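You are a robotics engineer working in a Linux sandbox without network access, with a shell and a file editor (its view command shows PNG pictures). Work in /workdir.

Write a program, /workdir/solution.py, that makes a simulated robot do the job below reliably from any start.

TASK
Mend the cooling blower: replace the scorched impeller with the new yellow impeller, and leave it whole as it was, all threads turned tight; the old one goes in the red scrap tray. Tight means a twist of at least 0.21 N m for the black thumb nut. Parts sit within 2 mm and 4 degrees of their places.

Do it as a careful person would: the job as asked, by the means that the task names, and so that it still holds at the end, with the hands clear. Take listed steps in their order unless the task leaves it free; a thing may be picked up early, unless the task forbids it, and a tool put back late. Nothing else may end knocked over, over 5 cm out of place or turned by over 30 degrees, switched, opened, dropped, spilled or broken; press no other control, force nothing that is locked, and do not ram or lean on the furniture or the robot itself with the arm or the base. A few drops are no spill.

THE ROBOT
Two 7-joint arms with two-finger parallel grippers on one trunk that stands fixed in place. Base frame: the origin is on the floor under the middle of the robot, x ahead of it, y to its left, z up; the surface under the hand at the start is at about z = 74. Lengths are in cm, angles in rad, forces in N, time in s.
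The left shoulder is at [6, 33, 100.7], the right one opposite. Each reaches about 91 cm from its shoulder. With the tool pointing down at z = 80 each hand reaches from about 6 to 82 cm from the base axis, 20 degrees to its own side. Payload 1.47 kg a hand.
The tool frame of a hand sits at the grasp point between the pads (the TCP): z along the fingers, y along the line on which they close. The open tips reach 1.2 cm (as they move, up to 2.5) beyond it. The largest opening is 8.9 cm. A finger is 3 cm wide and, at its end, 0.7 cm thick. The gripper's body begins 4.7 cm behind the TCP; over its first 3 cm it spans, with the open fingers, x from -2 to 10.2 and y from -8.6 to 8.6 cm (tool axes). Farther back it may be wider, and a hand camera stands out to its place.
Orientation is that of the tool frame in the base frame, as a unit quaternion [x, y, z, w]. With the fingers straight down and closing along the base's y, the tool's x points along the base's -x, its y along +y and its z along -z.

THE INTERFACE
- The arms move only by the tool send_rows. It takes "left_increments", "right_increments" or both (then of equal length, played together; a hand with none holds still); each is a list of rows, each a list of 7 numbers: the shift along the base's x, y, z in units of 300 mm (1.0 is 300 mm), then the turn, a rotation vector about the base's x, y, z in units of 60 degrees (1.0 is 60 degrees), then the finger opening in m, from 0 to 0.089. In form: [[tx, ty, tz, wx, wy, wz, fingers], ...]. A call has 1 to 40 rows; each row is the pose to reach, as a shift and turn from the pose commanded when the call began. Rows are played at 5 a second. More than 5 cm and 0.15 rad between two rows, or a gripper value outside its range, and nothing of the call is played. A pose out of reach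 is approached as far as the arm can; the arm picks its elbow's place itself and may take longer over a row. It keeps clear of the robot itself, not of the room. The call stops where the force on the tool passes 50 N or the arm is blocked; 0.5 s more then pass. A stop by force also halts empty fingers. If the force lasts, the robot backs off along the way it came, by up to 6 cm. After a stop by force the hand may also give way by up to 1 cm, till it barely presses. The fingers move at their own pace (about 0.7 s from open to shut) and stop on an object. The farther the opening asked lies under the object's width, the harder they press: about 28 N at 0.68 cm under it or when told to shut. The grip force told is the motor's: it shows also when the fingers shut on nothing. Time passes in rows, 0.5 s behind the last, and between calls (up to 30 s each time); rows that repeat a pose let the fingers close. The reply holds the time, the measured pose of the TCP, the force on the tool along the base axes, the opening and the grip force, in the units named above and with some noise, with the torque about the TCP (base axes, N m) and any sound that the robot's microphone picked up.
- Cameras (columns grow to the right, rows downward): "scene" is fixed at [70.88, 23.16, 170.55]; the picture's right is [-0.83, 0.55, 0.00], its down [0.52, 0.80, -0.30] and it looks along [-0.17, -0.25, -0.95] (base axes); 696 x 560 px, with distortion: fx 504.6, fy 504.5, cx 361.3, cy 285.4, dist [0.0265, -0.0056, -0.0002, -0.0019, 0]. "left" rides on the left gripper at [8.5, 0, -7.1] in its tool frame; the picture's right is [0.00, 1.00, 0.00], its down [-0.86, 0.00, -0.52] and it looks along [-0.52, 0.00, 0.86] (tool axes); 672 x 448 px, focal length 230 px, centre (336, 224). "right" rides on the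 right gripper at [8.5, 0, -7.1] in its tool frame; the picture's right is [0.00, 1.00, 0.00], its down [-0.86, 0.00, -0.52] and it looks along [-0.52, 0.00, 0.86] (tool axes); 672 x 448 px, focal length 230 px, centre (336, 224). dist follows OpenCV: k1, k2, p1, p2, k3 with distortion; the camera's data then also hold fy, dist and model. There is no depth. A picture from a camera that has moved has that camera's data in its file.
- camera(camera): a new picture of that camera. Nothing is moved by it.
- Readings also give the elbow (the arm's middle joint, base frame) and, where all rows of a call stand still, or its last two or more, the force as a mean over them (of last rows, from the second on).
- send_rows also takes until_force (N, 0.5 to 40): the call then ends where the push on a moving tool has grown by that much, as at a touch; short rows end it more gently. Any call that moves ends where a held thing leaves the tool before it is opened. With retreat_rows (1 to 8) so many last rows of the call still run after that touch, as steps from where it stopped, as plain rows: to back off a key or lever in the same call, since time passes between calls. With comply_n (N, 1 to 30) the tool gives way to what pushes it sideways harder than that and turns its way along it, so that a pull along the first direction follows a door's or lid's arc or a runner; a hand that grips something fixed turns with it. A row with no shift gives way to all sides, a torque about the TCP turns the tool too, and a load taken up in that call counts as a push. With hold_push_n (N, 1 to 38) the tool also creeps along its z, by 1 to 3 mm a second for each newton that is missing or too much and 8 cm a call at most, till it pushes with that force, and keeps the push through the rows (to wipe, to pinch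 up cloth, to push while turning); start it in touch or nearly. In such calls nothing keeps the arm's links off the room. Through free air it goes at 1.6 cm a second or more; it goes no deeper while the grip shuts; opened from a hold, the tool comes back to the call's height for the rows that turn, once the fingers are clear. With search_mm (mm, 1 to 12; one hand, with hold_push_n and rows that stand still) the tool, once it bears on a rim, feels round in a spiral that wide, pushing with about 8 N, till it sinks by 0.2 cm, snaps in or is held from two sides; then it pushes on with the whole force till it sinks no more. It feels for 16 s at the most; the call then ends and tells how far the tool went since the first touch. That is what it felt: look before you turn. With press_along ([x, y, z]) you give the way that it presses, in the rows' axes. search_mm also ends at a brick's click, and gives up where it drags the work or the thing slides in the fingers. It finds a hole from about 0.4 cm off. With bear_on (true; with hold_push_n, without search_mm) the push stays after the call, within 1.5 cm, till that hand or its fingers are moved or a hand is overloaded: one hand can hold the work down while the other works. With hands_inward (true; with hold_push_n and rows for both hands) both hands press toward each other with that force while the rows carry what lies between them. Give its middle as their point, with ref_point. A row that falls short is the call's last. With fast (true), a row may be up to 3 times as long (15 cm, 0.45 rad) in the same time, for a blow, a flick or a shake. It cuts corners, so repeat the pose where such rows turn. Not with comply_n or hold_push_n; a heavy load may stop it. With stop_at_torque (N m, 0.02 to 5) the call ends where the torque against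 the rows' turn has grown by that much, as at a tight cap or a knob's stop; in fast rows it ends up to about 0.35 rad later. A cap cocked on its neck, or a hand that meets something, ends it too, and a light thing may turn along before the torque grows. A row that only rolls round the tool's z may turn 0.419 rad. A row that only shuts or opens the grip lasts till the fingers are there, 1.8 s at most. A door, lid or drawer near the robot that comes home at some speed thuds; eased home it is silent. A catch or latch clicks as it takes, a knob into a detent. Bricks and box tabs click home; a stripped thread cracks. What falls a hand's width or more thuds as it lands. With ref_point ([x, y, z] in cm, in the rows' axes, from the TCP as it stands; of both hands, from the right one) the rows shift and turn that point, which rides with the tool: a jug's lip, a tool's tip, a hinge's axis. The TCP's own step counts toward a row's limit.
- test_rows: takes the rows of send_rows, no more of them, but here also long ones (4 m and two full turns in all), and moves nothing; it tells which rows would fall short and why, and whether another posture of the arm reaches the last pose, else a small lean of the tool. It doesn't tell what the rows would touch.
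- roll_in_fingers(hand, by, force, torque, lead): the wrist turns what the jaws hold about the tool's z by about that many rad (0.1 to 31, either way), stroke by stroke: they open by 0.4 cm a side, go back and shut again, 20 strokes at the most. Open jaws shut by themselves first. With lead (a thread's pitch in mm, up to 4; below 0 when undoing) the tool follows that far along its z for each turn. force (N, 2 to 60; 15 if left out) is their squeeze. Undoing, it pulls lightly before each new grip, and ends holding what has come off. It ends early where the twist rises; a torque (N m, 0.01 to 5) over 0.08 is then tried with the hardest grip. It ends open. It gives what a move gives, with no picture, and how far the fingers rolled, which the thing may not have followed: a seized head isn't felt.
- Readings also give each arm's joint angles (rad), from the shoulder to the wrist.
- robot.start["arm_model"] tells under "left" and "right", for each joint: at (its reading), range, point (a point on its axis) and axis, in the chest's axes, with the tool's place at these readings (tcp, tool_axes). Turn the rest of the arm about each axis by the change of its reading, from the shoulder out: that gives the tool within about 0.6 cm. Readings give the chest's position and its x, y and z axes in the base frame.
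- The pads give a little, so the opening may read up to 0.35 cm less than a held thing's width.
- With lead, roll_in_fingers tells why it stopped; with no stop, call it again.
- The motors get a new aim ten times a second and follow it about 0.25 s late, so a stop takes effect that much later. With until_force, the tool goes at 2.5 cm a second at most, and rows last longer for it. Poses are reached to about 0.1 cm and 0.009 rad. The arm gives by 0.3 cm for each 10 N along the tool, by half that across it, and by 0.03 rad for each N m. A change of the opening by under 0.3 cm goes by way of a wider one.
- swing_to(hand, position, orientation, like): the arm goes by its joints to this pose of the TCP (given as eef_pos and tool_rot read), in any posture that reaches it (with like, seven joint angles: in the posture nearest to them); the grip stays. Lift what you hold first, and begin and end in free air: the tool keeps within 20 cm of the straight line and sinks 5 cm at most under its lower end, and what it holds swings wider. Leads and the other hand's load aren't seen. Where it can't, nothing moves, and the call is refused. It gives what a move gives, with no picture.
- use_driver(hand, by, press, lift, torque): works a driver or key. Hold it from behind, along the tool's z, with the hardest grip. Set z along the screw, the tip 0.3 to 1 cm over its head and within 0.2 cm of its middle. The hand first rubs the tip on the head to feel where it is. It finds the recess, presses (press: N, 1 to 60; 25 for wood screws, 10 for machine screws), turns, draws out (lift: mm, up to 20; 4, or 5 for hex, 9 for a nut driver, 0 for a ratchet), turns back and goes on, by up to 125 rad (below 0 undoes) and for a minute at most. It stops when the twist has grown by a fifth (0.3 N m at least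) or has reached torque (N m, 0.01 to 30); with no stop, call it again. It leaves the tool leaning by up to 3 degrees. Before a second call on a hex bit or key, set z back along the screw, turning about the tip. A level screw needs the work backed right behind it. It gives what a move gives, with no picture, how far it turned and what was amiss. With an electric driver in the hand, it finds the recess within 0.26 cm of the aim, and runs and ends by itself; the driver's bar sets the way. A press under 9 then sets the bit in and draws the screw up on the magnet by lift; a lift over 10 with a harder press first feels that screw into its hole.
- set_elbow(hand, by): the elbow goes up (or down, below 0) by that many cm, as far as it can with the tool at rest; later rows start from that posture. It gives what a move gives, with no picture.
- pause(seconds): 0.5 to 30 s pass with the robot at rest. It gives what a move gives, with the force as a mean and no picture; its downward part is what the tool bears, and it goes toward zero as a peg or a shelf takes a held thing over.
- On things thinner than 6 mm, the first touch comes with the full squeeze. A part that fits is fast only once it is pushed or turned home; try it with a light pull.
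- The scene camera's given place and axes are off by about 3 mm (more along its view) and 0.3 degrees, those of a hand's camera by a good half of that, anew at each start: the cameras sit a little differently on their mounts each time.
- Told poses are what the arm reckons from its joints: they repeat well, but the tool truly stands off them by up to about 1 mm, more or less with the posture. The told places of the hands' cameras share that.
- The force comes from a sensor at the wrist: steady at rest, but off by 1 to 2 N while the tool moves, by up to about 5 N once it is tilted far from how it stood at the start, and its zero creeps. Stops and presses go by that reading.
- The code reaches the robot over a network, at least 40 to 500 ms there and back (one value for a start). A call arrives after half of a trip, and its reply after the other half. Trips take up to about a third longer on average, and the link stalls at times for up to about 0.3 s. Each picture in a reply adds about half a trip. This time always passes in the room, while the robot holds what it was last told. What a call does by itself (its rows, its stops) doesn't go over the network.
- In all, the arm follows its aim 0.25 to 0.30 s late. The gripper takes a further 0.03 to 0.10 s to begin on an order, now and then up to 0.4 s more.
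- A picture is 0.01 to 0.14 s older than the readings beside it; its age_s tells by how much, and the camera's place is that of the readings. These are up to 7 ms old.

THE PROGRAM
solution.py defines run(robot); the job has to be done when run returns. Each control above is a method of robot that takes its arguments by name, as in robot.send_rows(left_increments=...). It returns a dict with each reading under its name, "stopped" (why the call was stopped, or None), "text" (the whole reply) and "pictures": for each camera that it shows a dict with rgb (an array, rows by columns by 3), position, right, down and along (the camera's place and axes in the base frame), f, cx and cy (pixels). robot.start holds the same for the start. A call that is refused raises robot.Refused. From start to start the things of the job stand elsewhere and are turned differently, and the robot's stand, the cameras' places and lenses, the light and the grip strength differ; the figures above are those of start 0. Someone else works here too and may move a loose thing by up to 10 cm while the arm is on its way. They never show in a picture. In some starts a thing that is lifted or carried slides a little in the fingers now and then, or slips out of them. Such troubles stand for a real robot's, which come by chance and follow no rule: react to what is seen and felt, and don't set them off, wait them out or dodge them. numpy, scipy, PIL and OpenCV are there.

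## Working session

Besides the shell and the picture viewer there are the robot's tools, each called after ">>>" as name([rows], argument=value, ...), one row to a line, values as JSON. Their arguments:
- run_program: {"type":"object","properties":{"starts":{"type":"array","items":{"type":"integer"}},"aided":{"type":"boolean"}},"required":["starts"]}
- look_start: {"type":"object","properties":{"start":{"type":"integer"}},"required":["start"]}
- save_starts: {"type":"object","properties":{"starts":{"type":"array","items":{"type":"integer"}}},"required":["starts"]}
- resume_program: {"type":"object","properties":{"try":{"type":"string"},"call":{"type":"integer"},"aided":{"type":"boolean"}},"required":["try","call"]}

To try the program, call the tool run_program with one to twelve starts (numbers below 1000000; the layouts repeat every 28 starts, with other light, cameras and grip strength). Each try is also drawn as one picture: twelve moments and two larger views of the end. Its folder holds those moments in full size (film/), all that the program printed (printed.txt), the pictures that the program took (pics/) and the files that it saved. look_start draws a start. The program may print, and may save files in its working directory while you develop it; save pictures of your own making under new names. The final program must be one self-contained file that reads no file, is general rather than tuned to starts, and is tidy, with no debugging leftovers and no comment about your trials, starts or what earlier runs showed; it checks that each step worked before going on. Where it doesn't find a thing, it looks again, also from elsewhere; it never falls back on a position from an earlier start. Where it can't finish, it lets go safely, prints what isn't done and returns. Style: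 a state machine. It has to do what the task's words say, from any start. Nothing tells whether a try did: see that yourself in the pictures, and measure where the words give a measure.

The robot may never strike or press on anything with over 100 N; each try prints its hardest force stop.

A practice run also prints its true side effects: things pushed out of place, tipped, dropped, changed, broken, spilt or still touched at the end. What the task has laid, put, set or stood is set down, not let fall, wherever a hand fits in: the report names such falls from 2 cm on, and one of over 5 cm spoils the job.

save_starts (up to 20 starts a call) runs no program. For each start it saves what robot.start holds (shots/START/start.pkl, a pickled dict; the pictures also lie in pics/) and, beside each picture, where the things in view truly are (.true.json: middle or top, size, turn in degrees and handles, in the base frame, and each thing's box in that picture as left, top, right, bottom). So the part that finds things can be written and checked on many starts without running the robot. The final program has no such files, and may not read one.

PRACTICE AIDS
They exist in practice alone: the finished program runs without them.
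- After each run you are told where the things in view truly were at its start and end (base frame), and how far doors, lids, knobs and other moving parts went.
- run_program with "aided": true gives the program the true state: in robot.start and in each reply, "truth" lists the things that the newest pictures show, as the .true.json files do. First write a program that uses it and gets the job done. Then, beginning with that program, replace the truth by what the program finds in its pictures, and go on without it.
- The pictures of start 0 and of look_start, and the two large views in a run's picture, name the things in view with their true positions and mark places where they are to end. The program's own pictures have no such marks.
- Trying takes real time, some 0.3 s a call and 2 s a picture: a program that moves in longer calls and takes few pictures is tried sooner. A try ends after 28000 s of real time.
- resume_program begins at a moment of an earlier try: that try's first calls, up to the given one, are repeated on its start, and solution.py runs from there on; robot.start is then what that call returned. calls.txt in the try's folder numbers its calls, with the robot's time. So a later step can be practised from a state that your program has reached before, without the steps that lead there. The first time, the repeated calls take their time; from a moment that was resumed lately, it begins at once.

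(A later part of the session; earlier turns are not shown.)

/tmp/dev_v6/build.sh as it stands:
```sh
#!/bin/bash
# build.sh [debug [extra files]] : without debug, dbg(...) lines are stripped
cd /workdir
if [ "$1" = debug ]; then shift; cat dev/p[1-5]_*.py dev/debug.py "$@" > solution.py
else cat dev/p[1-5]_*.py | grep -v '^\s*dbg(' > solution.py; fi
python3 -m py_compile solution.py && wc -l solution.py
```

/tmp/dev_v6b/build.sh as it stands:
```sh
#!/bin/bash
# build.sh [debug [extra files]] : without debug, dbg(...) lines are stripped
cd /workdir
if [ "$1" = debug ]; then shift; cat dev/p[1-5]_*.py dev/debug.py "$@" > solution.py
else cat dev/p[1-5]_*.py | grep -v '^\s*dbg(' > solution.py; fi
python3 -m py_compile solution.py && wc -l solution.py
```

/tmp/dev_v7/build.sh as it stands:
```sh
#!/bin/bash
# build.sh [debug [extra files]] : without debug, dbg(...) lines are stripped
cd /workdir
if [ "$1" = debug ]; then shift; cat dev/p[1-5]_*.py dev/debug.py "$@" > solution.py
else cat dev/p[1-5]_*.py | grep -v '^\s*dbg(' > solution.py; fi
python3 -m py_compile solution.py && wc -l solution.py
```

>>> run_program(starts=[200,201,202,203,204,205,206,207,208,209,210,211])

```text
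start 200: the program ran to its end; ended at 1249 s after 600 calls; force stops 0; side effects: none; picture: runs/025_start200/film.png
truly, at the start (base frame, cm): yellow impeller middle [74.8, -1.9, 75.6], turned 171.0 degrees; blower cover middle [56.5, -3.0, 82.9], turned 180.0 degrees; black thumb nut middle [56.5, -3.0, 82.9], turned -180.0 degrees; black thumb nut middle [63.3, -3.0, 82.5], turned -180.0 degrees; black thumb nut middle [49.7, -3.0, 82.5], turned -180.0 degrees; scorched impeller middle [56.5, -3.0, 80.6], turned -180.0 degrees; scrap tray top [38.8, -1.5, 74.4], turned 180.0 degrees; leaflet middle [63.8, -30.5, 87.3], turned 178.0 degrees; red scrap tray middle [38.8, -1.5, 75.8], turned 180.0 degrees
truly, at the end (base frame, cm): yellow impeller middle [56.5, -3.0, 80.6], turned 177.0 degrees; blower cover middle [56.5, -3.0, 82.9], turned 180.0 degrees; black thumb nut middle [56.5, -3.0, 82.9], turned 48.0 degrees; black thumb nut middle [63.3, -3.0, 82.5], turned 44.0 degrees; black thumb nut middle [49.7, -3.0, 82.5], turned 42.0 degrees; scorched impeller middle [38.8, -1.3, 76.0], turned -166.0 degrees; scrap tray top [38.8, -1.5, 74.4], turned -180.0 degrees; leaflet middle [63.8, -30.5, 87.3], turned 178.0 degrees; red scrap tray middle [38.8, -1.5, 75.8], turned -180.0 degrees
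remove the near cover nut
remove the far cover nut
remove the cover
remove the shaft nut
remove the scorched impeller
fit the yellow impeller
fit the shaft nut
  tight at 0.35 N m
fit the cover
fit the far cover nut
  tight at 0.35 N m
fit the near cover nut
  tight at 0.35 N m
The blower is mended.

start 201: the program ran to its end; ended at 1036 s after 600 calls; force stops 0; side effects: none; picture: runs/025_start201/film.png
truly, at the start (base frame, cm): yellow impeller middle [58.4, -1.0, 75.6], turned -9.0 degrees; blower cover middle [61.5, -13.0, 82.9], turned 180.0 degrees; black thumb nut middle [61.5, -13.0, 82.9], turned -180.0 degrees; black thumb nut middle [68.3, -13.0, 82.5], turned -180.0 degrees; black thumb nut middle [54.7, -13.0, 82.5], turned -180.0 degrees; scorched impeller middle [61.5, -13.0, 80.6], turned -180.0 degrees; scrap tray top [43.8, -11.5, 74.4], turned 180.0 degrees; leaflet middle [60.1, -41.6, 87.3], turned -176.0 degrees; red scrap tray middle [43.8, -11.5, 75.8], turned 180.0 degrees
truly, at the end (base frame, cm): yellow impeller middle [61.5, -13.0, 80.6], turned -20.0 degrees; blower cover middle [61.6, -13.1, 82.9], turned -180.0 degrees; black thumb nut middle [61.5, -13.0, 82.9], turned 42.0 degrees; black thumb nut middle [68.3, -13.0, 82.5], turned 27.0 degrees; black thumb nut middle [54.7, -13.0, 82.5], turned 35.0 degrees; scorched impeller middle [43.7, -11.3, 76.0], turned -170.0 degrees; scrap tray top [43.8, -11.5, 74.4], turned 180.0 degrees; red scrap tray middle [43.8, -11.5, 75.8], turned 180.0 degrees; leaflet middle [60.1, -41.6, 87.3], turned -176.0 degrees
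remove the near cover nut
remove the far cover nut
remove the cover
remove the shaft nut
remove the scorched impeller
fit the yellow impeller
fit the shaft nut
  tight at 0.35 N m
fit the cover
fit the far cover nut
  tight at 0.35 N m
fit the near cover nut
  tight at 0.35 N m
The blower is mended.

start 202: the program ran to its end; ended at 1083 s after 631 calls; force stops 0; side effects: none; picture: runs/025_start202/film.png
truly, at the start (base frame, cm): yellow impeller middle [77.6, -2.5, 75.6], turned -164.0 degrees; blower cover middle [61.5, -3.0, 82.9], turned 180.0 degrees; black thumb nut middle [61.5, -3.0, 82.9], turned -180.0 degrees; black thumb nut middle [68.3, -3.0, 82.5], turned -180.0 degrees; black thumb nut middle [54.7, -3.0, 82.5], turned -180.0 degrees; scorched impeller middle [61.5, -3.0, 80.6], turned -180.0 degrees; scrap tray top [43.8, -1.5, 74.4], turned 180.0 degrees; red scrap tray middle [43.8, -1.5, 75.8], turned 180.0 degrees; leaflet middle [65.0, -27.8, 87.3], turned 177.0 degrees
truly, at the end (base frame, cm): yellow impeller middle [61.5, -3.0, 80.6], turned -159.0 degrees; blower cover middle [61.5, -3.1, 82.9], turned -179.0 degrees; black thumb nut middle [61.5, -3.0, 82.9], turned 112.0 degrees; black thumb nut middle [68.3, -3.0, 82.5], turned 6.0 degrees; black thumb nut middle [54.7, -3.0, 82.5], turned 29.0 degrees; scorched impeller middle [43.8, -1.5, 76.0], turned -169.0 degrees; scrap tray top [43.8, -1.5, 74.4], turned -180.0 degrees; leaflet middle [65.0, -27.8, 87.3], turned 177.0 degrees; red scrap tray middle [43.8, -1.5, 75.8], turned -180.0 degrees
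remove the near cover nut
remove the far cover nut
remove the cover
remove the shaft nut
remove the scorched impeller
fit the yellow impeller
fit the shaft nut
  tight at 0.35 N m
fit the cover
fit the far cover nut
  tight at 0.28 N m
fit the near cover nut
  tight at 0.35 N m
The blower is mended.

start 203: the program ran to its end; ended at 1001 s after 615 calls; force stops 0; side effects: none; picture: runs/025_start203/film.png
truly, at the start (base frame, cm): yellow impeller middle [75.8, -13.8, 75.6], turned -84.0 degrees; blower cover middle [56.5, -8.1, 82.9], turned 180.0 degrees; black thumb nut middle [56.5, -8.0, 82.9], turned 180.0 degrees; black thumb nut middle [63.3, -8.0, 82.5], turned 180.0 degrees; black thumb nut middle [49.7, -8.0, 82.5], turned 180.0 degrees; scorched impeller middle [56.5, -8.0, 80.6], turned 180.0 degrees; scrap tray top [38.8, -6.5, 74.4], turned 180.0 degrees; leaflet middle [50.6, -36.8, 87.3], turned -171.0 degrees; red scrap tray middle [38.8, -6.5, 75.8], turned 180.0 degrees
truly, at the end (base frame, cm): yellow impeller middle [56.5, -8.0, 80.6], turned -73.0 degrees; blower cover middle [56.4, -8.0, 82.9], turned -180.0 degrees; black thumb nut middle [56.5, -8.0, 82.9], turned 42.0 degrees; black thumb nut middle [63.3, -8.0, 82.5], turned 12.0 degrees; black thumb nut middle [49.7, -8.0, 82.5], turned 95.0 degrees; scorched impeller middle [38.9, -6.3, 76.0], turned -166.0 degrees; scrap tray top [38.8, -6.5, 74.4], turned 180.0 degrees; leaflet middle [50.6, -36.8, 87.3], turned -171.0 degrees; red scrap tray middle [38.8, -6.5, 75.8], turned 180.0 degrees
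remove the near cover nut
remove the far cover nut
remove the cover
remove the shaft nut
remove the scorched impeller
fit the yellow impeller
fit the shaft nut
  tight at 0.35 N m
fit the cover
fit the far cover nut
  tight at 0.35 N m
fit the near cover nut
  tight at 0.35 N m
The blower is mended.

start 204: the program ran to its end; ended at 1376 s after 623 calls; force stops 0; side effects: none; picture: runs/025_start204/film.png
truly, at the start (base frame, cm): yellow impeller middle [78.5, -13.5, 75.6], turned -176.0 degrees; blower cover middle [61.5, -8.1, 82.9], turned 180.0 degrees; black thumb nut middle [61.5, -8.0, 82.9], turned 180.0 degrees; black thumb nut middle [68.3, -8.0, 82.5], turned 180.0 degrees; black thumb nut middle [54.7, -8.0, 82.5], turned 180.0 degrees; scrap tray top [46.5, -11.4, 74.4], turned 0.0 degrees; leaflet middle [55.4, -30.9, 87.3], turned 177.0 degrees; red scrap tray middle [46.5, -11.4, 75.8], turned 0.0 degrees
truly, at the end (base frame, cm): yellow impeller middle [61.5, -8.0, 80.6], turned -167.0 degrees; blower cover middle [61.5, -8.1, 82.9], turned -180.0 degrees; black thumb nut middle [61.5, -8.0, 82.9], turned 29.0 degrees; black thumb nut middle [68.3, -8.0, 82.5], turned -5.0 degrees; black thumb nut middle [54.7, -8.0, 82.5], turned 28.0 degrees; scorched impeller middle [46.6, -11.3, 76.0], turned -176.0 degrees; scrap tray top [46.5, -11.4, 74.4], turned 0.0 degrees; leaflet middle [55.4, -30.9, 87.3], turned 177.0 degrees; red scrap tray middle [46.5, -11.4, 75.8], turned 0.0 degrees
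remove the near cover nut
remove the far cover nut
remove the cover
remove the shaft nut
remove the scorched impeller
fit the yellow impeller
fit the shaft nut
  tight at 0.35 N m
fit the cover
  LOCATE: the cover is no longer where it was seen
fit the far cover nut
  tight at 0.35 N m
fit the near cover nut
  tight at 0.35 N m
The blower is mended.

start 205: the program ran to its end; ended at 1213 s after 604 calls; force stops 0; side effects: none; picture: runs/025_start205/film.png
truly, at the start (base frame, cm): yellow impeller middle [77.5, -3.5, 75.6], turned -12.0 degrees; blower cover middle [61.5, -3.0, 82.9], turned 180.0 degrees; black thumb nut middle [61.5, -3.0, 82.9], turned -180.0 degrees; black thumb nut middle [68.3, -3.0, 82.5], turned -180.0 degrees; black thumb nut middle [54.7, -3.0, 82.5], turned -180.0 degrees; scorched impeller middle [61.5, -3.0, 80.6], turned -180.0 degrees; scrap tray top [43.8, -1.5, 74.4], turned 180.0 degrees; leaflet middle [65.1, -26.0, 87.3], turned -179.0 degrees; red scrap tray middle [43.8, -1.5, 75.8], turned 180.0 degrees
truly, at the end (base frame, cm): yellow impeller middle [61.5, -3.0, 80.6], turned -6.0 degrees; blower cover middle [61.5, -3.1, 82.9], turned 180.0 degrees; black thumb nut middle [61.5, -3.0, 82.9], turned 34.0 degrees; black thumb nut middle [68.3, -3.0, 82.5], turned 14.0 degrees; black thumb nut middle [54.7, -3.0, 82.5], turned 28.0 degrees; scorched impeller middle [43.9, -1.3, 76.0], turned -169.0 degrees; scrap tray top [43.8, -1.5, 74.4], turned 180.0 degrees; leaflet middle [65.1, -26.0, 87.3], turned -179.0 degrees; red scrap tray middle [43.8, -1.5, 75.8], turned 180.0 degrees
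remove the near cover nut
remove the far cover nut
remove the cover
remove the shaft nut
remove the scorched impeller
fit the yellow impeller
fit the shaft nut
  tight at 0.35 N m
fit the cover
fit the far cover nut
  tight at 0.35 N m
fit the near cover nut
  tight at 0.35 N m
The blower is mended.

start 206: the program ran to its end; ended at 1181 s after 674 calls; force stops 0; side effects: none; picture: runs/025_start206/film.png
truly, at the start (base frame, cm): yellow impeller middle [82.2, 7.2, 75.6], turned 15.0 degrees; blower cover middle [61.5, -3.1, 82.9], turned 180.0 degrees; black thumb nut middle [61.5, -3.0, 82.9], turned 180.0 degrees; black thumb nut middle [68.3, -3.0, 82.5], turned 180.0 degrees; black thumb nut middle [54.7, -3.0, 82.5], turned 180.0 degrees; scorched impeller middle [61.5, -3.0, 80.6], turned 180.0 degrees; scrap tray top [43.8, -1.5, 74.4], turned 180.0 degrees; leaflet middle [57.8, -25.4, 87.3], turned -173.0 degrees; red scrap tray middle [43.8, -1.5, 75.8], turned 180.0 degrees
truly, at the end (base frame, cm): yellow impeller middle [61.5, -3.0, 80.6], turned 12.0 degrees; blower cover middle [61.6, -3.1, 82.9], turned 180.0 degrees; black thumb nut middle [61.5, -3.0, 82.9], turned 31.0 degrees; black thumb nut middle [68.3, -3.0, 82.5], turned 176.0 degrees; black thumb nut middle [54.7, -3.0, 82.5], turned 28.0 degrees; scorched impeller middle [43.9, -1.3, 76.0], turned -172.0 degrees; scrap tray top [43.8, -1.5, 74.4], turned 180.0 degrees; leaflet middle [57.8, -25.4, 87.3], turned -173.0 degrees; red scrap tray middle [43.8, -1.5, 75.8], turned 180.0 degrees
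remove the near cover nut
remove the far cover nut
remove the cover
remove the shaft nut
remove the scorched impeller
fit the yellow impeller
fit the shaft nut
  tight at 0.35 N m
fit the cover
fit the far cover nut
  LOCATE: the far cover nut is no longer where it was seen
  SET_ASIDE: the far cover nut has slid in the fingers
  tight at 0.35 N m
fit the near cover nut
  tight at 0.35 N m
The blower is mended.

start 207: the program ran to its end; ended at 1293 s after 610 calls; force stops 0; side effects: none; picture: runs/025_start207/film.png
truly, at the start (base frame, cm): yellow impeller middle [51.8, -0.6, 75.6], turned 107.0 degrees; blower cover middle [56.5, -13.1, 82.9], turned 180.0 degrees; black thumb nut middle [56.5, -13.0, 82.9], turned 180.0 degrees; black thumb nut middle [63.3, -13.0, 82.5], turned 180.0 degrees; black thumb nut middle [49.7, -13.0, 82.5], turned 180.0 degrees; scorched impeller middle [56.5, -13.0, 80.6], turned 180.0 degrees; scrap tray top [38.8, -11.5, 74.4], turned 180.0 degrees; red scrap tray middle [38.8, -11.5, 75.8], turned 180.0 degrees
truly, at the end (base frame, cm): yellow impeller middle [56.5, -13.0, 80.6], turned 94.0 degrees; blower cover middle [56.6, -13.1, 82.9], turned 180.0 degrees; black thumb nut middle [56.5, -13.0, 82.9], turned 47.0 degrees; black thumb nut middle [63.3, -13.0, 82.5], turned 49.0 degrees; black thumb nut middle [49.7, -13.0, 82.5], turned 76.0 degrees; scorched impeller middle [38.9, -11.4, 76.0], turned -165.0 degrees; scrap tray top [38.8, -11.5, 74.4], turned 180.0 degrees; red scrap tray middle [38.8, -11.5, 75.8], turned 180.0 degrees; leaflet middle [58.4, -46.5, 87.3], turned 180.0 degrees
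remove the near cover nut
remove the far cover nut
remove the cover
remove the shaft nut
remove the scorched impeller
fit the yellow impeller
fit the shaft nut
  tight at 0.35 N m
fit the cover
fit the far cover nut
  tight at 0.35 N m
fit the near cover nut
  tight at 0.35 N m
The blower is mended.

start 208: the program ran to its end; ended at 1128 s after 651 calls; force stops 0; side effects: none; picture: runs/025_start208/film.png
truly, at the start (base frame, cm): yellow impeller middle [77.3, -4.7, 75.6], turned -100.0 degrees; blower cover middle [61.5, -3.1, 82.9], turned 180.0 degrees; black thumb nut middle [61.5, -3.0, 82.9], turned 180.0 degrees; black thumb nut middle [68.3, -3.0, 82.5], turned 180.0 degrees; black thumb nut middle [54.7, -3.0, 82.5], turned 180.0 degrees; scorched impeller middle [61.5, -3.0, 80.6], turned 180.0 degrees; scrap tray top [46.5, 2.7, 74.4], turned 4.0 degrees; red scrap tray middle [46.5, 2.7, 75.8], turned 4.0 degrees; leaflet middle [63.6, -35.4, 87.3], turned -176.0 degrees
truly, at the end (base frame, cm): yellow impeller middle [61.5, -3.0, 80.6], turned -94.0 degrees; blower cover middle [61.5, -3.1, 82.9], turned 179.0 degrees; black thumb nut middle [61.5, -3.0, 82.9], turned 76.0 degrees; black thumb nut middle [68.3, -3.0, 82.5], turned 42.0 degrees; black thumb nut middle [54.7, -3.0, 82.5], turned 29.0 degrees; scorched impeller middle [46.5, 2.9, 76.0], turned -168.0 degrees; scrap tray top [46.5, 2.7, 74.4], turned 4.0 degrees; leaflet middle [63.6, -35.4, 87.3], turned -176.0 degrees; red scrap tray middle [46.5, 2.7, 75.8], turned 4.0 degrees
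remove the near cover nut
remove the far cover nut
remove the cover
remove the shaft nut
remove the scorched impeller
fit the yellow impeller
fit the shaft nut
  tight at 0.35 N m
fit the cover
  LOCATE: the cover is no longer where it was seen
  SET_ASIDE: the cover has slid in the fingers
fit the far cover nut
  tight at 0.35 N m
fit the near cover nut
  tight at 0.35 N m
The blower is mended.

start 209: the program ran to its end; ended at 1426 s after 728 calls; force stops 0; side effects: none; picture: runs/025_start209/film.png
truly, at the start (base frame, cm): yellow impeller middle [62.2, 4.0, 75.6], turned 57.0 degrees; blower cover middle [66.5, -8.1, 82.9], turned 180.0 degrees; black thumb nut middle [66.5, -8.0, 82.9], turned 180.0 degrees; black thumb nut middle [73.3, -8.0, 82.5], turned 180.0 degrees; black thumb nut middle [59.7, -8.0, 82.5], turned 180.0 degrees; scorched impeller middle [66.5, -8.0, 80.6], turned 180.0 degrees; scrap tray top [50.1, -7.1, 74.4], turned -180.0 degrees; red scrap tray middle [50.1, -7.1, 75.8], turned -180.0 degrees; leaflet middle [63.3, -25.7, 87.3], turned 180.0 degrees
truly, at the end (base frame, cm): yellow impeller middle [66.5, -8.0, 80.6], turned 46.0 degrees; blower cover middle [66.5, -8.1, 82.9], turned 179.0 degrees; black thumb nut middle [66.5, -8.0, 82.9], turned 44.0 degrees; black thumb nut middle [73.3, -8.0, 82.5], turned -160.0 degrees; black thumb nut middle [59.7, -8.0, 82.5], turned 46.0 degrees; scorched impeller middle [50.2, -7.1, 76.0], turned -172.0 degrees; scrap tray top [50.1, -7.1, 74.4], turned -180.0 degrees; leaflet middle [63.3, -25.7, 87.3], turned 180.0 degrees; red scrap tray middle [50.1, -7.1, 75.8], turned -180.0 degrees
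remove the near cover nut
remove the far cover nut
remove the cover
remove the shaft nut
remove the scorched impeller
fit the yellow impeller
fit the shaft nut
  tight at 0.35 N m
fit the cover
  SET_ASIDE: the cover has slid in the fingers
fit the far cover nut
  tight at 0.35 N m
fit the near cover nut
  tight at 0.35 N m
The blower is mended.

start 210: the program ran to its end; ended at 1094 s after 624 calls; force stops 0; side effects: none; picture: runs/025_start210/film.png
truly, at the start (base frame, cm): yellow impeller middle [79.8, -2.4, 75.6], turned -168.0 degrees; blower cover middle [56.5, -8.1, 82.9], turned 180.0 degrees; black thumb nut middle [56.5, -8.0, 82.9], turned 180.0 degrees; black thumb nut middle [63.3, -8.0, 82.5], turned 180.0 degrees; black thumb nut middle [49.7, -8.0, 82.5], turned 180.0 degrees; scorched impeller middle [56.5, -8.0, 80.6], turned 180.0 degrees; scrap tray top [38.8, -6.5, 74.4], turned 180.0 degrees; red scrap tray middle [38.8, -6.5, 75.8], turned 180.0 degrees; leaflet middle [54.6, -39.5, 87.3], turned -180.0 degrees
truly, at the end (base frame, cm): yellow impeller middle [56.5, -8.0, 80.6], turned -165.0 degrees; blower cover middle [56.5, -8.1, 82.9], turned 180.0 degrees; black thumb nut middle [56.5, -8.0, 82.9], turned 46.0 degrees; black thumb nut middle [63.3, -8.0, 82.5], turned 35.0 degrees; black thumb nut middle [49.7, -8.0, 82.5], turned 101.0 degrees; scorched impeller middle [38.9, -6.2, 76.0], turned -166.0 degrees; scrap tray top [38.8, -6.5, 74.4], turned 180.0 degrees; leaflet middle [54.6, -39.5, 87.3], turned -180.0 degrees; red scrap tray middle [38.8, -6.5, 75.8], turned 180.0 degrees
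remove the near cover nut
remove the far cover nut
remove the cover
remove the shaft nut
remove the scorched impeller
fit the yellow impeller
fit the shaft nut
  tight at 0.35 N m
fit the cover
fit the far cover nut
  tight at 0.28 N m
fit the near cover nut
  tight at 0.28 N m
The blower is mended.

start 211: the program ran to its end; ended at 1073 s after 604 calls; force stops 0; side effects: none; picture: runs/025_start211/film.png
truly, at the start (base frame, cm): yellow impeller middle [73.2, 4.0, 75.6], turned 32.0 degrees; blower cover middle [61.5, -8.0, 82.9], turned 180.0 degrees; black thumb nut middle [61.5, -8.0, 82.9], turned -180.0 degrees; black thumb nut middle [68.3, -8.0, 82.5], turned -180.0 degrees; black thumb nut middle [54.7, -8.0, 82.5], turned -180.0 degrees; scorched impeller middle [61.5, -8.0, 80.6], turned -180.0 degrees; scrap tray top [46.9, -12.1, 74.4], turned -174.0 degrees; leaflet middle [55.2, -35.5, 87.3], turned 180.0 degrees; red scrap tray middle [46.9, -12.1, 75.8], turned -174.0 degrees
truly, at the end (base frame, cm): yellow impeller middle [61.5, -8.0, 80.6], turned 28.0 degrees; blower cover middle [61.5, -8.0, 82.9], turned 180.0 degrees; black thumb nut middle [61.5, -8.0, 82.9], turned -31.0 degrees; black thumb nut middle [68.3, -8.0, 82.5], turned 25.0 degrees; black thumb nut middle [54.7, -8.0, 82.5], turned 46.0 degrees; scorched impeller middle [47.0, -11.9, 76.0], turned -177.0 degrees; scrap tray top [46.9, -12.1, 74.4], turned -174.0 degrees; leaflet middle [55.2, -35.5, 87.3], turned 180.0 degrees; red scrap tray middle [46.9, -12.1, 75.8], turned -174.0 degrees
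remove the near cover nut
remove the far cover nut
remove the cover
remove the shaft nut
remove the scorched impeller
fit the yellow impeller
fit the shaft nut
  tight at 0.35 N m
fit the cover
fit the far cover nut
  tight at 0.35 N m
fit the near cover nut
  tight at 0.35 N m
The blower is mended.
```

```bash
cd /workdir; cp solution.py /tmp/solution_v7.py; ls runs/025_start209 runs/025_start209/film; tail -5 runs/025_start209/calls.txt | cut -c1-200; cat runs/0[12]*/printed.txt | grep -oE "EXTRA .*" | sed -E 's/[0-9]+(\.[0-9]+)?/N/g' | cut -c1-110 | sort | uniq -c | sort -rn | head -12
```

```text
runs/025_start209:
calls.txt
film
film.png
pics
printed.txt
solution.py

runs/025_start209/film:
00_0s.png
01_54s.png
02_98s.png
03_158s.png
04_246s.png
05_384s.png
06_568s.png
07_656s.png
08_817s.png
09_1011s.png
10_1246s.png
11_1426s.png
724 1420.7 s send_rows
725 1420.9 s camera
726 1421.2 s camera
727 1422.6 s send_rows
728 1425.4 s send_rows
     44 EXTRA ['heard: thud']
     17 EXTRA ['the right forearm leant on something, up to N N']
      9 EXTRA ['fingers rolled: N', 'strokes: N']
      4 EXTRA ['the right tool went since the first touch: [-N, -N, -N]']
      2 EXTRA ['the right tool went since the first touch: [N, N, -N]']
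      2 EXTRA ['heard: thud, thud']
      1 EXTRA ['the right tool went since the first touch: [-N, N, -N]']
      1 EXTRA ['the right tool went since the first touch: [-N, -N, N]']
```

View /workdir/runs/025_start209/film.png

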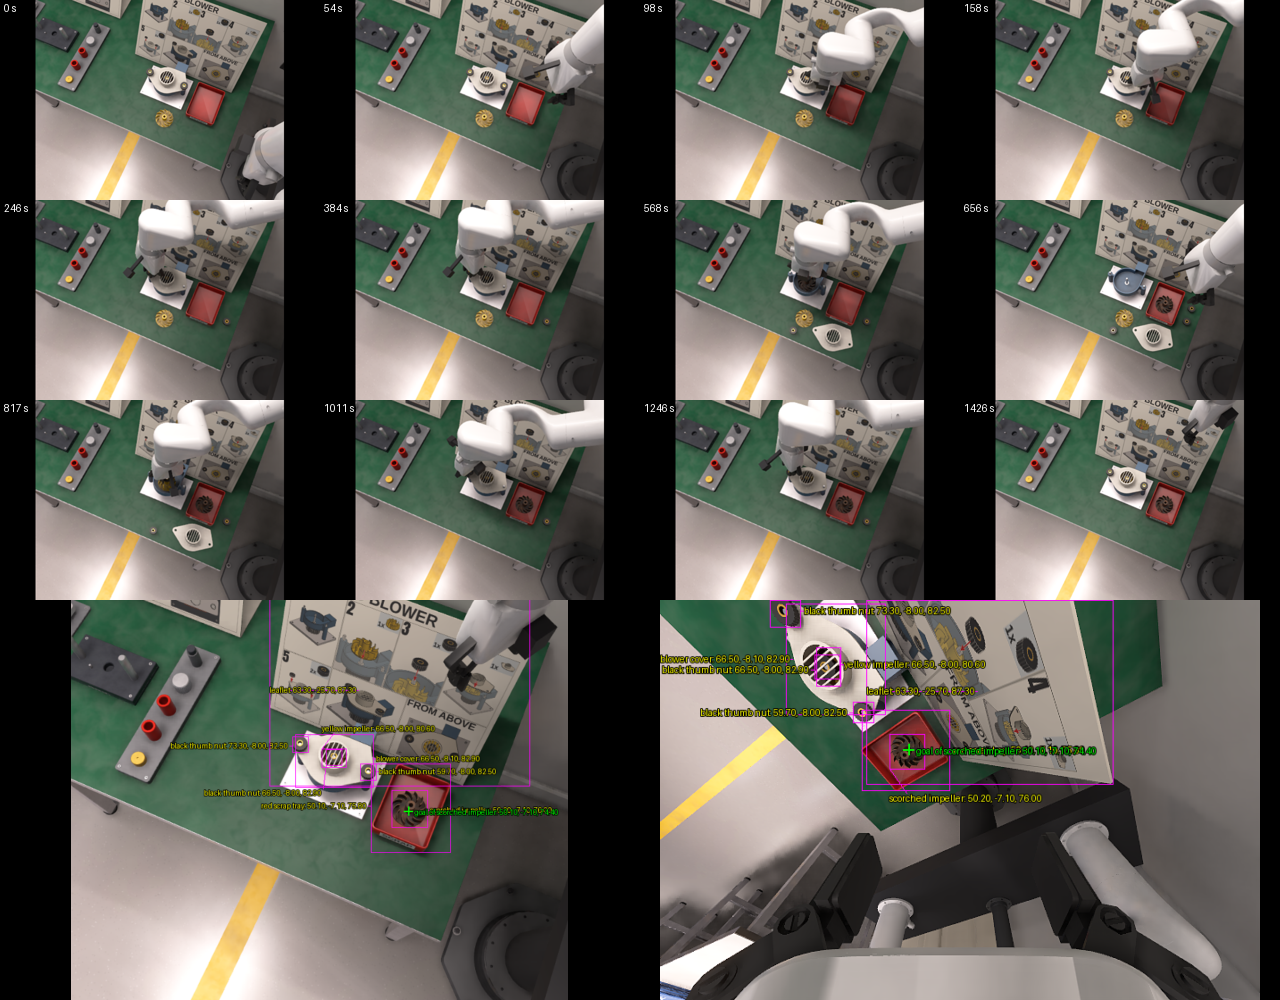

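```bash
cd /workdir; grep -c leant runs/0[12]*/printed.txt | grep -v ":0"; grep -h -B1 leant runs/02[23]*/printed.txt | sed -E 's/ T=\[[^]]*\]//' | cut -c1-220 | head; dev/build.sh debug dev/x_slip.py
```

```text
runs/010_start10/printed.txt:12
runs/013_start19/printed.txt:2
runs/021_start111/printed.txt:3
1739 solution.py
```

>>> run_program(starts=[112,113,116,117,118,119,120,122,123,124,126,127], aided=true)

```text
start 112: the program ran to its end; ended at 1180 s after 676 calls; force stops 0; side effects: none; picture: runs/026_start112/film.png
truly, at the start (base frame, cm): yellow impeller middle [76.4, 5.2, 75.6], turned 87.0 degrees; blower cover middle [61.5, -3.1, 82.9], turned 180.0 degrees; black thumb nut middle [61.5, -3.0, 82.9], turned 180.0 degrees; black thumb nut middle [68.3, -3.0, 82.5], turned 180.0 degrees; black thumb nut middle [54.7, -3.0, 82.5], turned 180.0 degrees; scorched impeller middle [61.5, -3.0, 80.6], turned 180.0 degrees; scrap tray top [43.8, -1.5, 74.4], turned 180.0 degrees; leaflet middle [64.5, -29.5, 87.3], turned -173.0 degrees; red scrap tray middle [43.8, -1.5, 75.8], turned 180.0 degrees
truly, at the end (base frame, cm): yellow impeller middle [61.5, -3.0, 80.6], turned 87.0 degrees; blower cover middle [61.4, -3.0, 82.9], turned 180.0 degrees; black thumb nut middle [61.5, -3.0, 82.9], turned -21.0 degrees; black thumb nut middle [68.3, -3.0, 82.5], turned 12.0 degrees; black thumb nut middle [54.7, -3.0, 82.5], turned 110.0 degrees; scorched impeller middle [43.8, -1.3, 76.0], turned -171.0 degrees; scrap tray top [43.8, -1.5, 74.4], turned 180.0 degrees; leaflet middle [64.5, -29.5, 87.3], turned -173.0 degrees; red scrap tray middle [43.8, -1.5, 75.8], turned 180.0 degrees

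start 113: the program ran to its end; ended at 992 s after 433 calls; force stops 0; side effects: none; picture: runs/026_start113/film.png
truly, at the start (base frame, cm): yellow impeller middle [75.1, 5.2, 75.6], turned -158.0 degrees; blower cover middle [61.5, -3.1, 82.9], turned 180.0 degrees; black thumb nut middle [61.5, -3.0, 82.9], turned 180.0 degrees; black thumb nut middle [68.3, -3.0, 82.5], turned 180.0 degrees; black thumb nut middle [54.7, -3.0, 82.5], turned 180.0 degrees; scorched impeller middle [61.5, -3.0, 80.6], turned 180.0 degrees; scrap tray top [43.8, -1.5, 74.4], turned 180.0 degrees; red scrap tray middle [43.8, -1.5, 75.8], turned 180.0 degrees; leaflet middle [65.6, -24.9, 87.3], turned 179.0 degrees
truly, at the end (base frame, cm): yellow impeller middle [75.1, 5.2, 75.6], turned -158.0 degrees; blower cover middle [56.9, 9.9, 75.5], turned -115.0 degrees; black thumb nut middle [61.5, -3.0, 82.9], turned 180.0 degrees; black thumb nut middle [37.5, 10.7, 74.7], turned 115.0 degrees; black thumb nut middle [43.8, 10.7, 74.7], turned -56.0 degrees; scorched impeller middle [61.5, -3.0, 80.6], turned 180.0 degrees; scrap tray top [43.8, -1.5, 74.4], turned -180.0 degrees; leaflet middle [65.6, -24.9, 87.3], turned 179.0 degrees; red scrap tray middle [43.8, -1.5, 75.8], turned -180.0 degrees

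start 116: the program ran to its end; ended at 1347 s after 568 calls; force stops 0; side effects: none; picture: runs/026_start116/film.png
truly, at the start (base frame, cm): yellow impeller middle [74.8, -1.9, 75.6], turned 171.0 degrees; blower cover middle [56.5, -3.1, 82.9], turned 180.0 degrees; black thumb nut middle [56.5, -3.0, 82.9], turned 180.0 degrees; black thumb nut middle [63.3, -3.0, 82.5], turned 180.0 degrees; black thumb nut middle [49.7, -3.0, 82.5], turned 180.0 degrees; scorched impeller middle [56.5, -3.0, 80.6], turned 180.0 degrees; scrap tray top [38.8, -1.5, 74.4], turned 180.0 degrees; leaflet middle [63.7, -30.5, 87.3], turned 178.0 degrees; red scrap tray middle [38.8, -1.5, 75.8], turned 180.0 degrees
truly, at the end (base frame, cm): yellow impeller middle [56.5, -3.0, 80.6], turned 176.0 degrees; blower cover middle [71.8, -14.3, 75.5], turned -180.0 degrees; black thumb nut middle [52.8, -12.7, 74.7], turned -21.0 degrees; black thumb nut middle [58.1, 12.3, 74.7], turned -176.0 degrees; black thumb nut middle [47.8, 9.8, 74.7], turned -27.0 degrees; scorched impeller middle [39.0, -1.4, 76.0], turned -170.0 degrees; scrap tray top [38.8, -1.5, 74.4], turned 180.0 degrees; leaflet middle [63.7, -30.5, 87.3], turned 178.0 degrees; red scrap tray middle [38.8, -1.5, 75.8], turned 180.0 degrees

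start 117: the program ran to its end; ended at 1457 s after 743 calls; force stops 0; side effects: none; picture: runs/026_start117/film.png
truly, at the start (base frame, cm): yellow impeller middle [58.4, -1.0, 75.6], turned -9.0 degrees; blower cover middle [61.5, -13.1, 82.9], turned 180.0 degrees; black thumb nut middle [61.5, -13.0, 82.9], turned 180.0 degrees; black thumb nut middle [68.3, -13.0, 82.5], turned 180.0 degrees; black thumb nut middle [54.7, -13.0, 82.5], turned 180.0 degrees; scorched impeller middle [61.5, -13.0, 80.6], turned 180.0 degrees; scrap tray top [43.8, -11.5, 74.4], turned 180.0 degrees; red scrap tray middle [43.8, -11.5, 75.8], turned 180.0 degrees; leaflet middle [60.1, -41.7, 87.3], turned -176.0 degrees
truly, at the end (base frame, cm): yellow impeller middle [61.5, -13.0, 80.6], turned -19.0 degrees; blower cover middle [61.6, -13.1, 82.9], turned 180.0 degrees; black thumb nut middle [61.5, -13.0, 82.9], turned 47.0 degrees; black thumb nut middle [68.3, -13.0, 82.5], turned 53.0 degrees; black thumb nut middle [54.7, -13.0, 82.5], turned 98.0 degrees; scorched impeller middle [43.8, -11.3, 76.0], turned -167.0 degrees; scrap tray top [43.8, -11.5, 74.4], turned 180.0 degrees; red scrap tray middle [43.8, -11.5, 75.8], turned 180.0 degrees; leaflet middle [60.1, -41.7, 87.3], turned -176.0 degrees

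start 118: the program ran to its end; ended at 1245 s after 606 calls; force stops 0; side effects: none; picture: runs/026_start118/film.png
truly, at the start (base frame, cm): yellow impeller middle [77.6, -2.5, 75.6], turned -164.0 degrees; blower cover middle [61.5, -3.1, 82.9], turned 180.0 degrees; black thumb nut middle [61.5, -3.0, 82.9], turned 180.0 degrees; black thumb nut middle [68.3, -3.0, 82.5], turned 180.0 degrees; black thumb nut middle [54.7, -3.0, 82.5], turned 180.0 degrees; scorched impeller middle [61.5, -3.0, 80.6], turned 180.0 degrees; scrap tray top [43.8, -1.5, 74.4], turned 180.0 degrees; red scrap tray middle [43.8, -1.5, 75.8], turned 180.0 degrees; leaflet middle [65.0, -27.8, 87.3], turned 177.0 degrees
truly, at the end (base frame, cm): yellow impeller middle [61.5, -3.0, 80.6], turned -163.0 degrees; blower cover middle [56.8, 11.3, 75.5], turned 180.0 degrees; black thumb nut middle [59.1, -4.8, 81.7], turned 92.0 degrees; black thumb nut middle [72.7, -13.5, 74.7], turned -80.0 degrees; black thumb nut middle [43.8, 9.8, 74.7], turned -21.0 degrees; scorched impeller middle [43.8, -1.4, 76.0], turned -170.0 degrees; scrap tray top [43.8, -1.5, 74.4], turned 180.0 degrees; leaflet middle [65.0, -27.8, 87.3], turned 177.0 degrees; red scrap tray middle [43.8, -1.5, 75.8], turned 180.0 degrees

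start 119: the program ran to its end; ended at 779 s after 345 calls; force stops 0; side effects: blower nut1 on the floor; picture: runs/026_start119/film.png
truly, at the start (base frame, cm): yellow impeller middle [75.8, -13.8, 75.6], turned -84.0 degrees; blower cover middle [56.5, -8.0, 82.9], turned 180.0 degrees; black thumb nut middle [56.5, -8.0, 82.9], turned -180.0 degrees; black thumb nut middle [63.3, -8.0, 82.5], turned -180.0 degrees; black thumb nut middle [49.7, -8.0, 82.5], turned -180.0 degrees; scorched impeller middle [56.5, -8.0, 80.6], turned -180.0 degrees; scrap tray top [38.8, -6.5, 74.4], turned 180.0 degrees; leaflet middle [50.7, -36.8, 87.3], turned -171.0 degrees; red scrap tray middle [38.8, -6.5, 75.8], turned 180.0 degrees
truly, at the end (base frame, cm): yellow impeller middle [75.8, -13.8, 75.6], turned -84.0 degrees; blower cover middle [56.4, -8.0, 82.9], turned -180.0 degrees; black thumb nut middle [56.5, -8.0, 82.9], turned -180.0 degrees; black thumb nut middle [2.1, 103.9, 1.4], turned -63.0 degrees; black thumb nut middle [42.2, -20.8, 74.7], turned -36.0 degrees; scorched impeller middle [56.5, -8.0, 80.6], turned -180.0 degrees; scrap tray top [38.8, -6.5, 74.4], turned 180.0 degrees; leaflet middle [50.7, -36.8, 87.3], turned -171.0 degrees; red scrap tray middle [38.8, -6.5, 75.8], turned 180.0 degrees

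start 120: the program ran to its end; ended at 1976 s after 637 calls; force stops 0; side effects: none; picture: runs/026_start120/film.png
truly, at the start (base frame, cm): yellow impeller middle [78.5, -13.5, 75.6], turned -176.0 degrees; blower cover middle [61.5, -8.1, 82.9], turned 180.0 degrees; black thumb nut middle [61.5, -8.0, 82.9], turned 180.0 degrees; black thumb nut middle [68.3, -8.0, 82.5], turned 180.0 degrees; black thumb nut middle [54.7, -8.0, 82.5], turned 180.0 degrees; scrap tray top [46.5, -11.4, 74.4], turned 0.0 degrees; leaflet middle [55.4, -30.9, 87.3], turned 177.0 degrees; red scrap tray middle [46.5, -11.4, 75.8], turned 0.0 degrees
truly, at the end (base frame, cm): yellow impeller middle [78.5, -13.5, 75.6], turned -176.0 degrees; blower cover middle [56.3, 12.6, 75.5], turned -152.0 degrees; black thumb nut middle [61.5, -8.0, 82.9], turned 180.0 degrees; black thumb nut middle [65.6, 3.4, 74.7], turned -78.0 degrees; black thumb nut middle [60.2, 7.1, 74.7], turned -32.0 degrees; scorched impeller middle [61.5, -8.0, 80.6], turned 180.0 degrees; scrap tray top [46.5, -11.4, 74.4], turned 1.0 degrees; leaflet middle [55.4, -30.9, 87.3], turned 177.0 degrees; red scrap tray middle [46.5, -11.4, 75.8], turned 1.0 degrees

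start 122: the program ran to its end; ended at 1369 s after 545 calls; force stops 0; side effects: none; picture: runs/026_start122/film.png
truly, at the start (base frame, cm): yellow impeller middle [82.2, 7.2, 75.6], turned 15.0 degrees; blower cover middle [61.5, -3.0, 82.9], turned 180.0 degrees; black thumb nut middle [61.5, -3.0, 82.9], turned -180.0 degrees; black thumb nut middle [68.3, -3.0, 82.5], turned -180.0 degrees; black thumb nut middle [54.7, -3.0, 82.5], turned -180.0 degrees; scorched impeller middle [61.5, -3.0, 80.6], turned -180.0 degrees; scrap tray top [43.8, -1.5, 74.4], turned 180.0 degrees; leaflet middle [57.9, -25.4, 87.3], turned -173.0 degrees; red scrap tray middle [43.8, -1.5, 75.8], turned 180.0 degrees
truly, at the end (base frame, cm): yellow impeller middle [82.2, 7.2, 75.6], turned 15.0 degrees; blower cover middle [56.7, 11.3, 75.5], turned 180.0 degrees; black thumb nut middle [61.3, -6.4, 81.7], turned -143.0 degrees; black thumb nut middle [37.6, 10.7, 74.7], turned -25.0 degrees; black thumb nut middle [44.0, 10.7, 74.7], turned -101.0 degrees; scorched impeller middle [61.5, -3.0, 80.6], turned -178.0 degrees; scrap tray top [43.8, -1.5, 74.4], turned 180.0 degrees; leaflet middle [57.9, -25.4, 87.3], turned -173.0 degrees; red scrap tray middle [43.8, -1.5, 75.8], turned 180.0 degrees

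start 123: the program ran to its end; ended at 1398 s after 437 calls; force stops 0; side effects: none; picture: runs/026_start123/film.png
truly, at the start (base frame, cm): yellow impeller middle [51.8, -0.6, 75.6], turned 107.0 degrees; blower cover middle [56.5, -13.0, 82.9], turned 180.0 degrees; black thumb nut middle [56.5, -13.0, 82.9], turned -180.0 degrees; black thumb nut middle [63.3, -13.0, 82.5], turned -180.0 degrees; black thumb nut middle [49.7, -13.0, 82.5], turned -180.0 degrees; scorched impeller middle [56.5, -13.0, 80.6], turned -180.0 degrees; scrap tray top [38.8, -11.5, 74.4], turned 180.0 degrees; red scrap tray middle [38.8, -11.5, 75.8], turned 180.0 degrees; leaflet middle [58.4, -46.5, 87.3], turned 180.0 degrees
truly, at the end (base frame, cm): yellow impeller middle [51.8, -0.6, 75.6], turned 107.0 degrees; blower cover middle [56.5, -13.0, 82.9], turned -180.0 degrees; black thumb nut middle [56.5, -13.0, 82.9], turned -180.0 degrees; black thumb nut middle [57.7, 3.8, 74.7], turned -55.0 degrees; black thumb nut middle [44.6, -29.1, 74.7], turned -25.0 degrees; scorched impeller middle [56.5, -13.0, 80.6], turned -180.0 degrees; scrap tray top [38.8, -11.5, 74.4], turned 180.0 degrees; red scrap tray middle [38.8, -11.5, 75.8], turned 180.0 degrees; leaflet middle [58.4, -46.5, 87.3], turned 180.0 degrees

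start 124: the program ran to its end; ended at 1950 s after 927 calls; force stops 0; side effects: none; picture: runs/026_start124/film.png
truly, at the start (base frame, cm): yellow impeller middle [77.3, -4.7, 75.6], turned -100.0 degrees; blower cover middle [61.5, -3.1, 82.9], turned 180.0 degrees; black thumb nut middle [61.5, -3.0, 82.9], turned 180.0 degrees; black thumb nut middle [68.3, -3.0, 82.5], turned 180.0 degrees; black thumb nut middle [54.7, -3.0, 82.5], turned 180.0 degrees; scorched impeller middle [61.5, -3.0, 80.6], turned 180.0 degrees; scrap tray top [46.5, 2.7, 74.4], turned 4.0 degrees; red scrap tray middle [46.5, 2.7, 75.8], turned 4.0 degrees; leaflet middle [63.6, -35.4, 87.3], turned -176.0 degrees
truly, at the end (base frame, cm): yellow impeller middle [61.5, -3.0, 80.6], turned -94.0 degrees; blower cover middle [61.5, -3.0, 82.9], turned 180.0 degrees; black thumb nut middle [61.5, -3.0, 82.9], turned 46.0 degrees; black thumb nut middle [68.3, -3.0, 82.5], turned -112.0 degrees; black thumb nut middle [54.7, -3.0, 82.5], turned 11.0 degrees; scorched impeller middle [46.6, 2.7, 76.0], turned -167.0 degrees; scrap tray top [46.5, 2.7, 74.4], turned 4.0 degrees; leaflet middle [63.6, -35.4, 87.3], turned -176.0 degrees; red scrap tray middle [46.5, 2.7, 75.8], turned 4.0 degrees

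start 126: the program ran to its end; ended at 1566 s after 840 calls; force stops 0; side effects: none; picture: runs/026_start126/film.png
truly, at the start (base frame, cm): yellow impeller middle [79.8, -2.4, 75.6], turned -168.0 degrees; blower cover middle [56.5, -8.1, 82.9], turned 180.0 degrees; black thumb nut middle [56.5, -8.0, 82.9], turned 180.0 degrees; black thumb nut middle [63.3, -8.0, 82.5], turned 180.0 degrees; black thumb nut middle [49.7, -8.0, 82.5], turned 180.0 degrees; scorched impeller middle [56.5, -8.0, 80.6], turned 180.0 degrees; scrap tray top [38.8, -6.5, 74.4], turned 180.0 degrees; red scrap tray middle [38.8, -6.5, 75.8], turned 180.0 degrees; leaflet middle [54.6, -39.5, 87.3], turned -180.0 degrees
truly, at the end (base frame, cm): yellow impeller middle [56.5, -8.0, 80.6], turned -165.0 degrees; blower cover middle [56.5, -8.1, 82.9], turned 180.0 degrees; black thumb nut middle [56.5, -8.0, 82.9], turned 41.0 degrees; black thumb nut middle [63.3, -8.0, 82.5], turned 43.0 degrees; black thumb nut middle [49.7, -8.0, 82.5], turned -121.0 degrees; scorched impeller middle [38.7, -6.5, 76.0], turned 159.0 degrees; scrap tray top [38.8, -6.5, 74.4], turned 180.0 degrees; leaflet middle [54.6, -39.5, 87.3], turned -180.0 degrees; red scrap tray middle [38.8, -6.5, 75.8], turned 180.0 degrees

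start 127: the program ran to its end; ended at 1094 s after 629 calls; force stops 0; side effects: none; picture: runs/026_start127/film.png
truly, at the start (base frame, cm): yellow impeller middle [73.2, 3.9, 75.6], turned 32.0 degrees; blower cover middle [61.5, -8.1, 82.9], turned 180.0 degrees; black thumb nut middle [61.5, -8.0, 82.9], turned 180.0 degrees; black thumb nut middle [68.3, -8.0, 82.5], turned 180.0 degrees; black thumb nut middle [54.7, -8.0, 82.5], turned 180.0 degrees; scorched impeller middle [61.5, -8.0, 80.6], turned 180.0 degrees; scrap tray top [46.9, -12.1, 74.4], turned -174.0 degrees; leaflet middle [55.2, -35.5, 87.3], turned 180.0 degrees; red scrap tray middle [46.9, -12.1, 75.8], turned -174.0 degrees
truly, at the end (base frame, cm): yellow impeller middle [61.5, -8.0, 80.6], turned 27.0 degrees; blower cover middle [61.5, -8.0, 82.9], turned 180.0 degrees; black thumb nut middle [61.5, -8.0, 82.9], turned -1.0 degrees; black thumb nut middle [68.3, -8.0, 82.5], turned 28.0 degrees; black thumb nut middle [54.7, -8.0, 82.5], turned 39.0 degrees; scorched impeller middle [47.0, -11.9, 76.0], turned -179.0 degrees; scrap tray top [46.9, -12.1, 74.4], turned -174.0 degrees; leaflet middle [55.2, -35.5, 87.3], turned 180.0 degrees; red scrap tray middle [46.9, -12.1, 75.8], turned -174.0 degrees
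```

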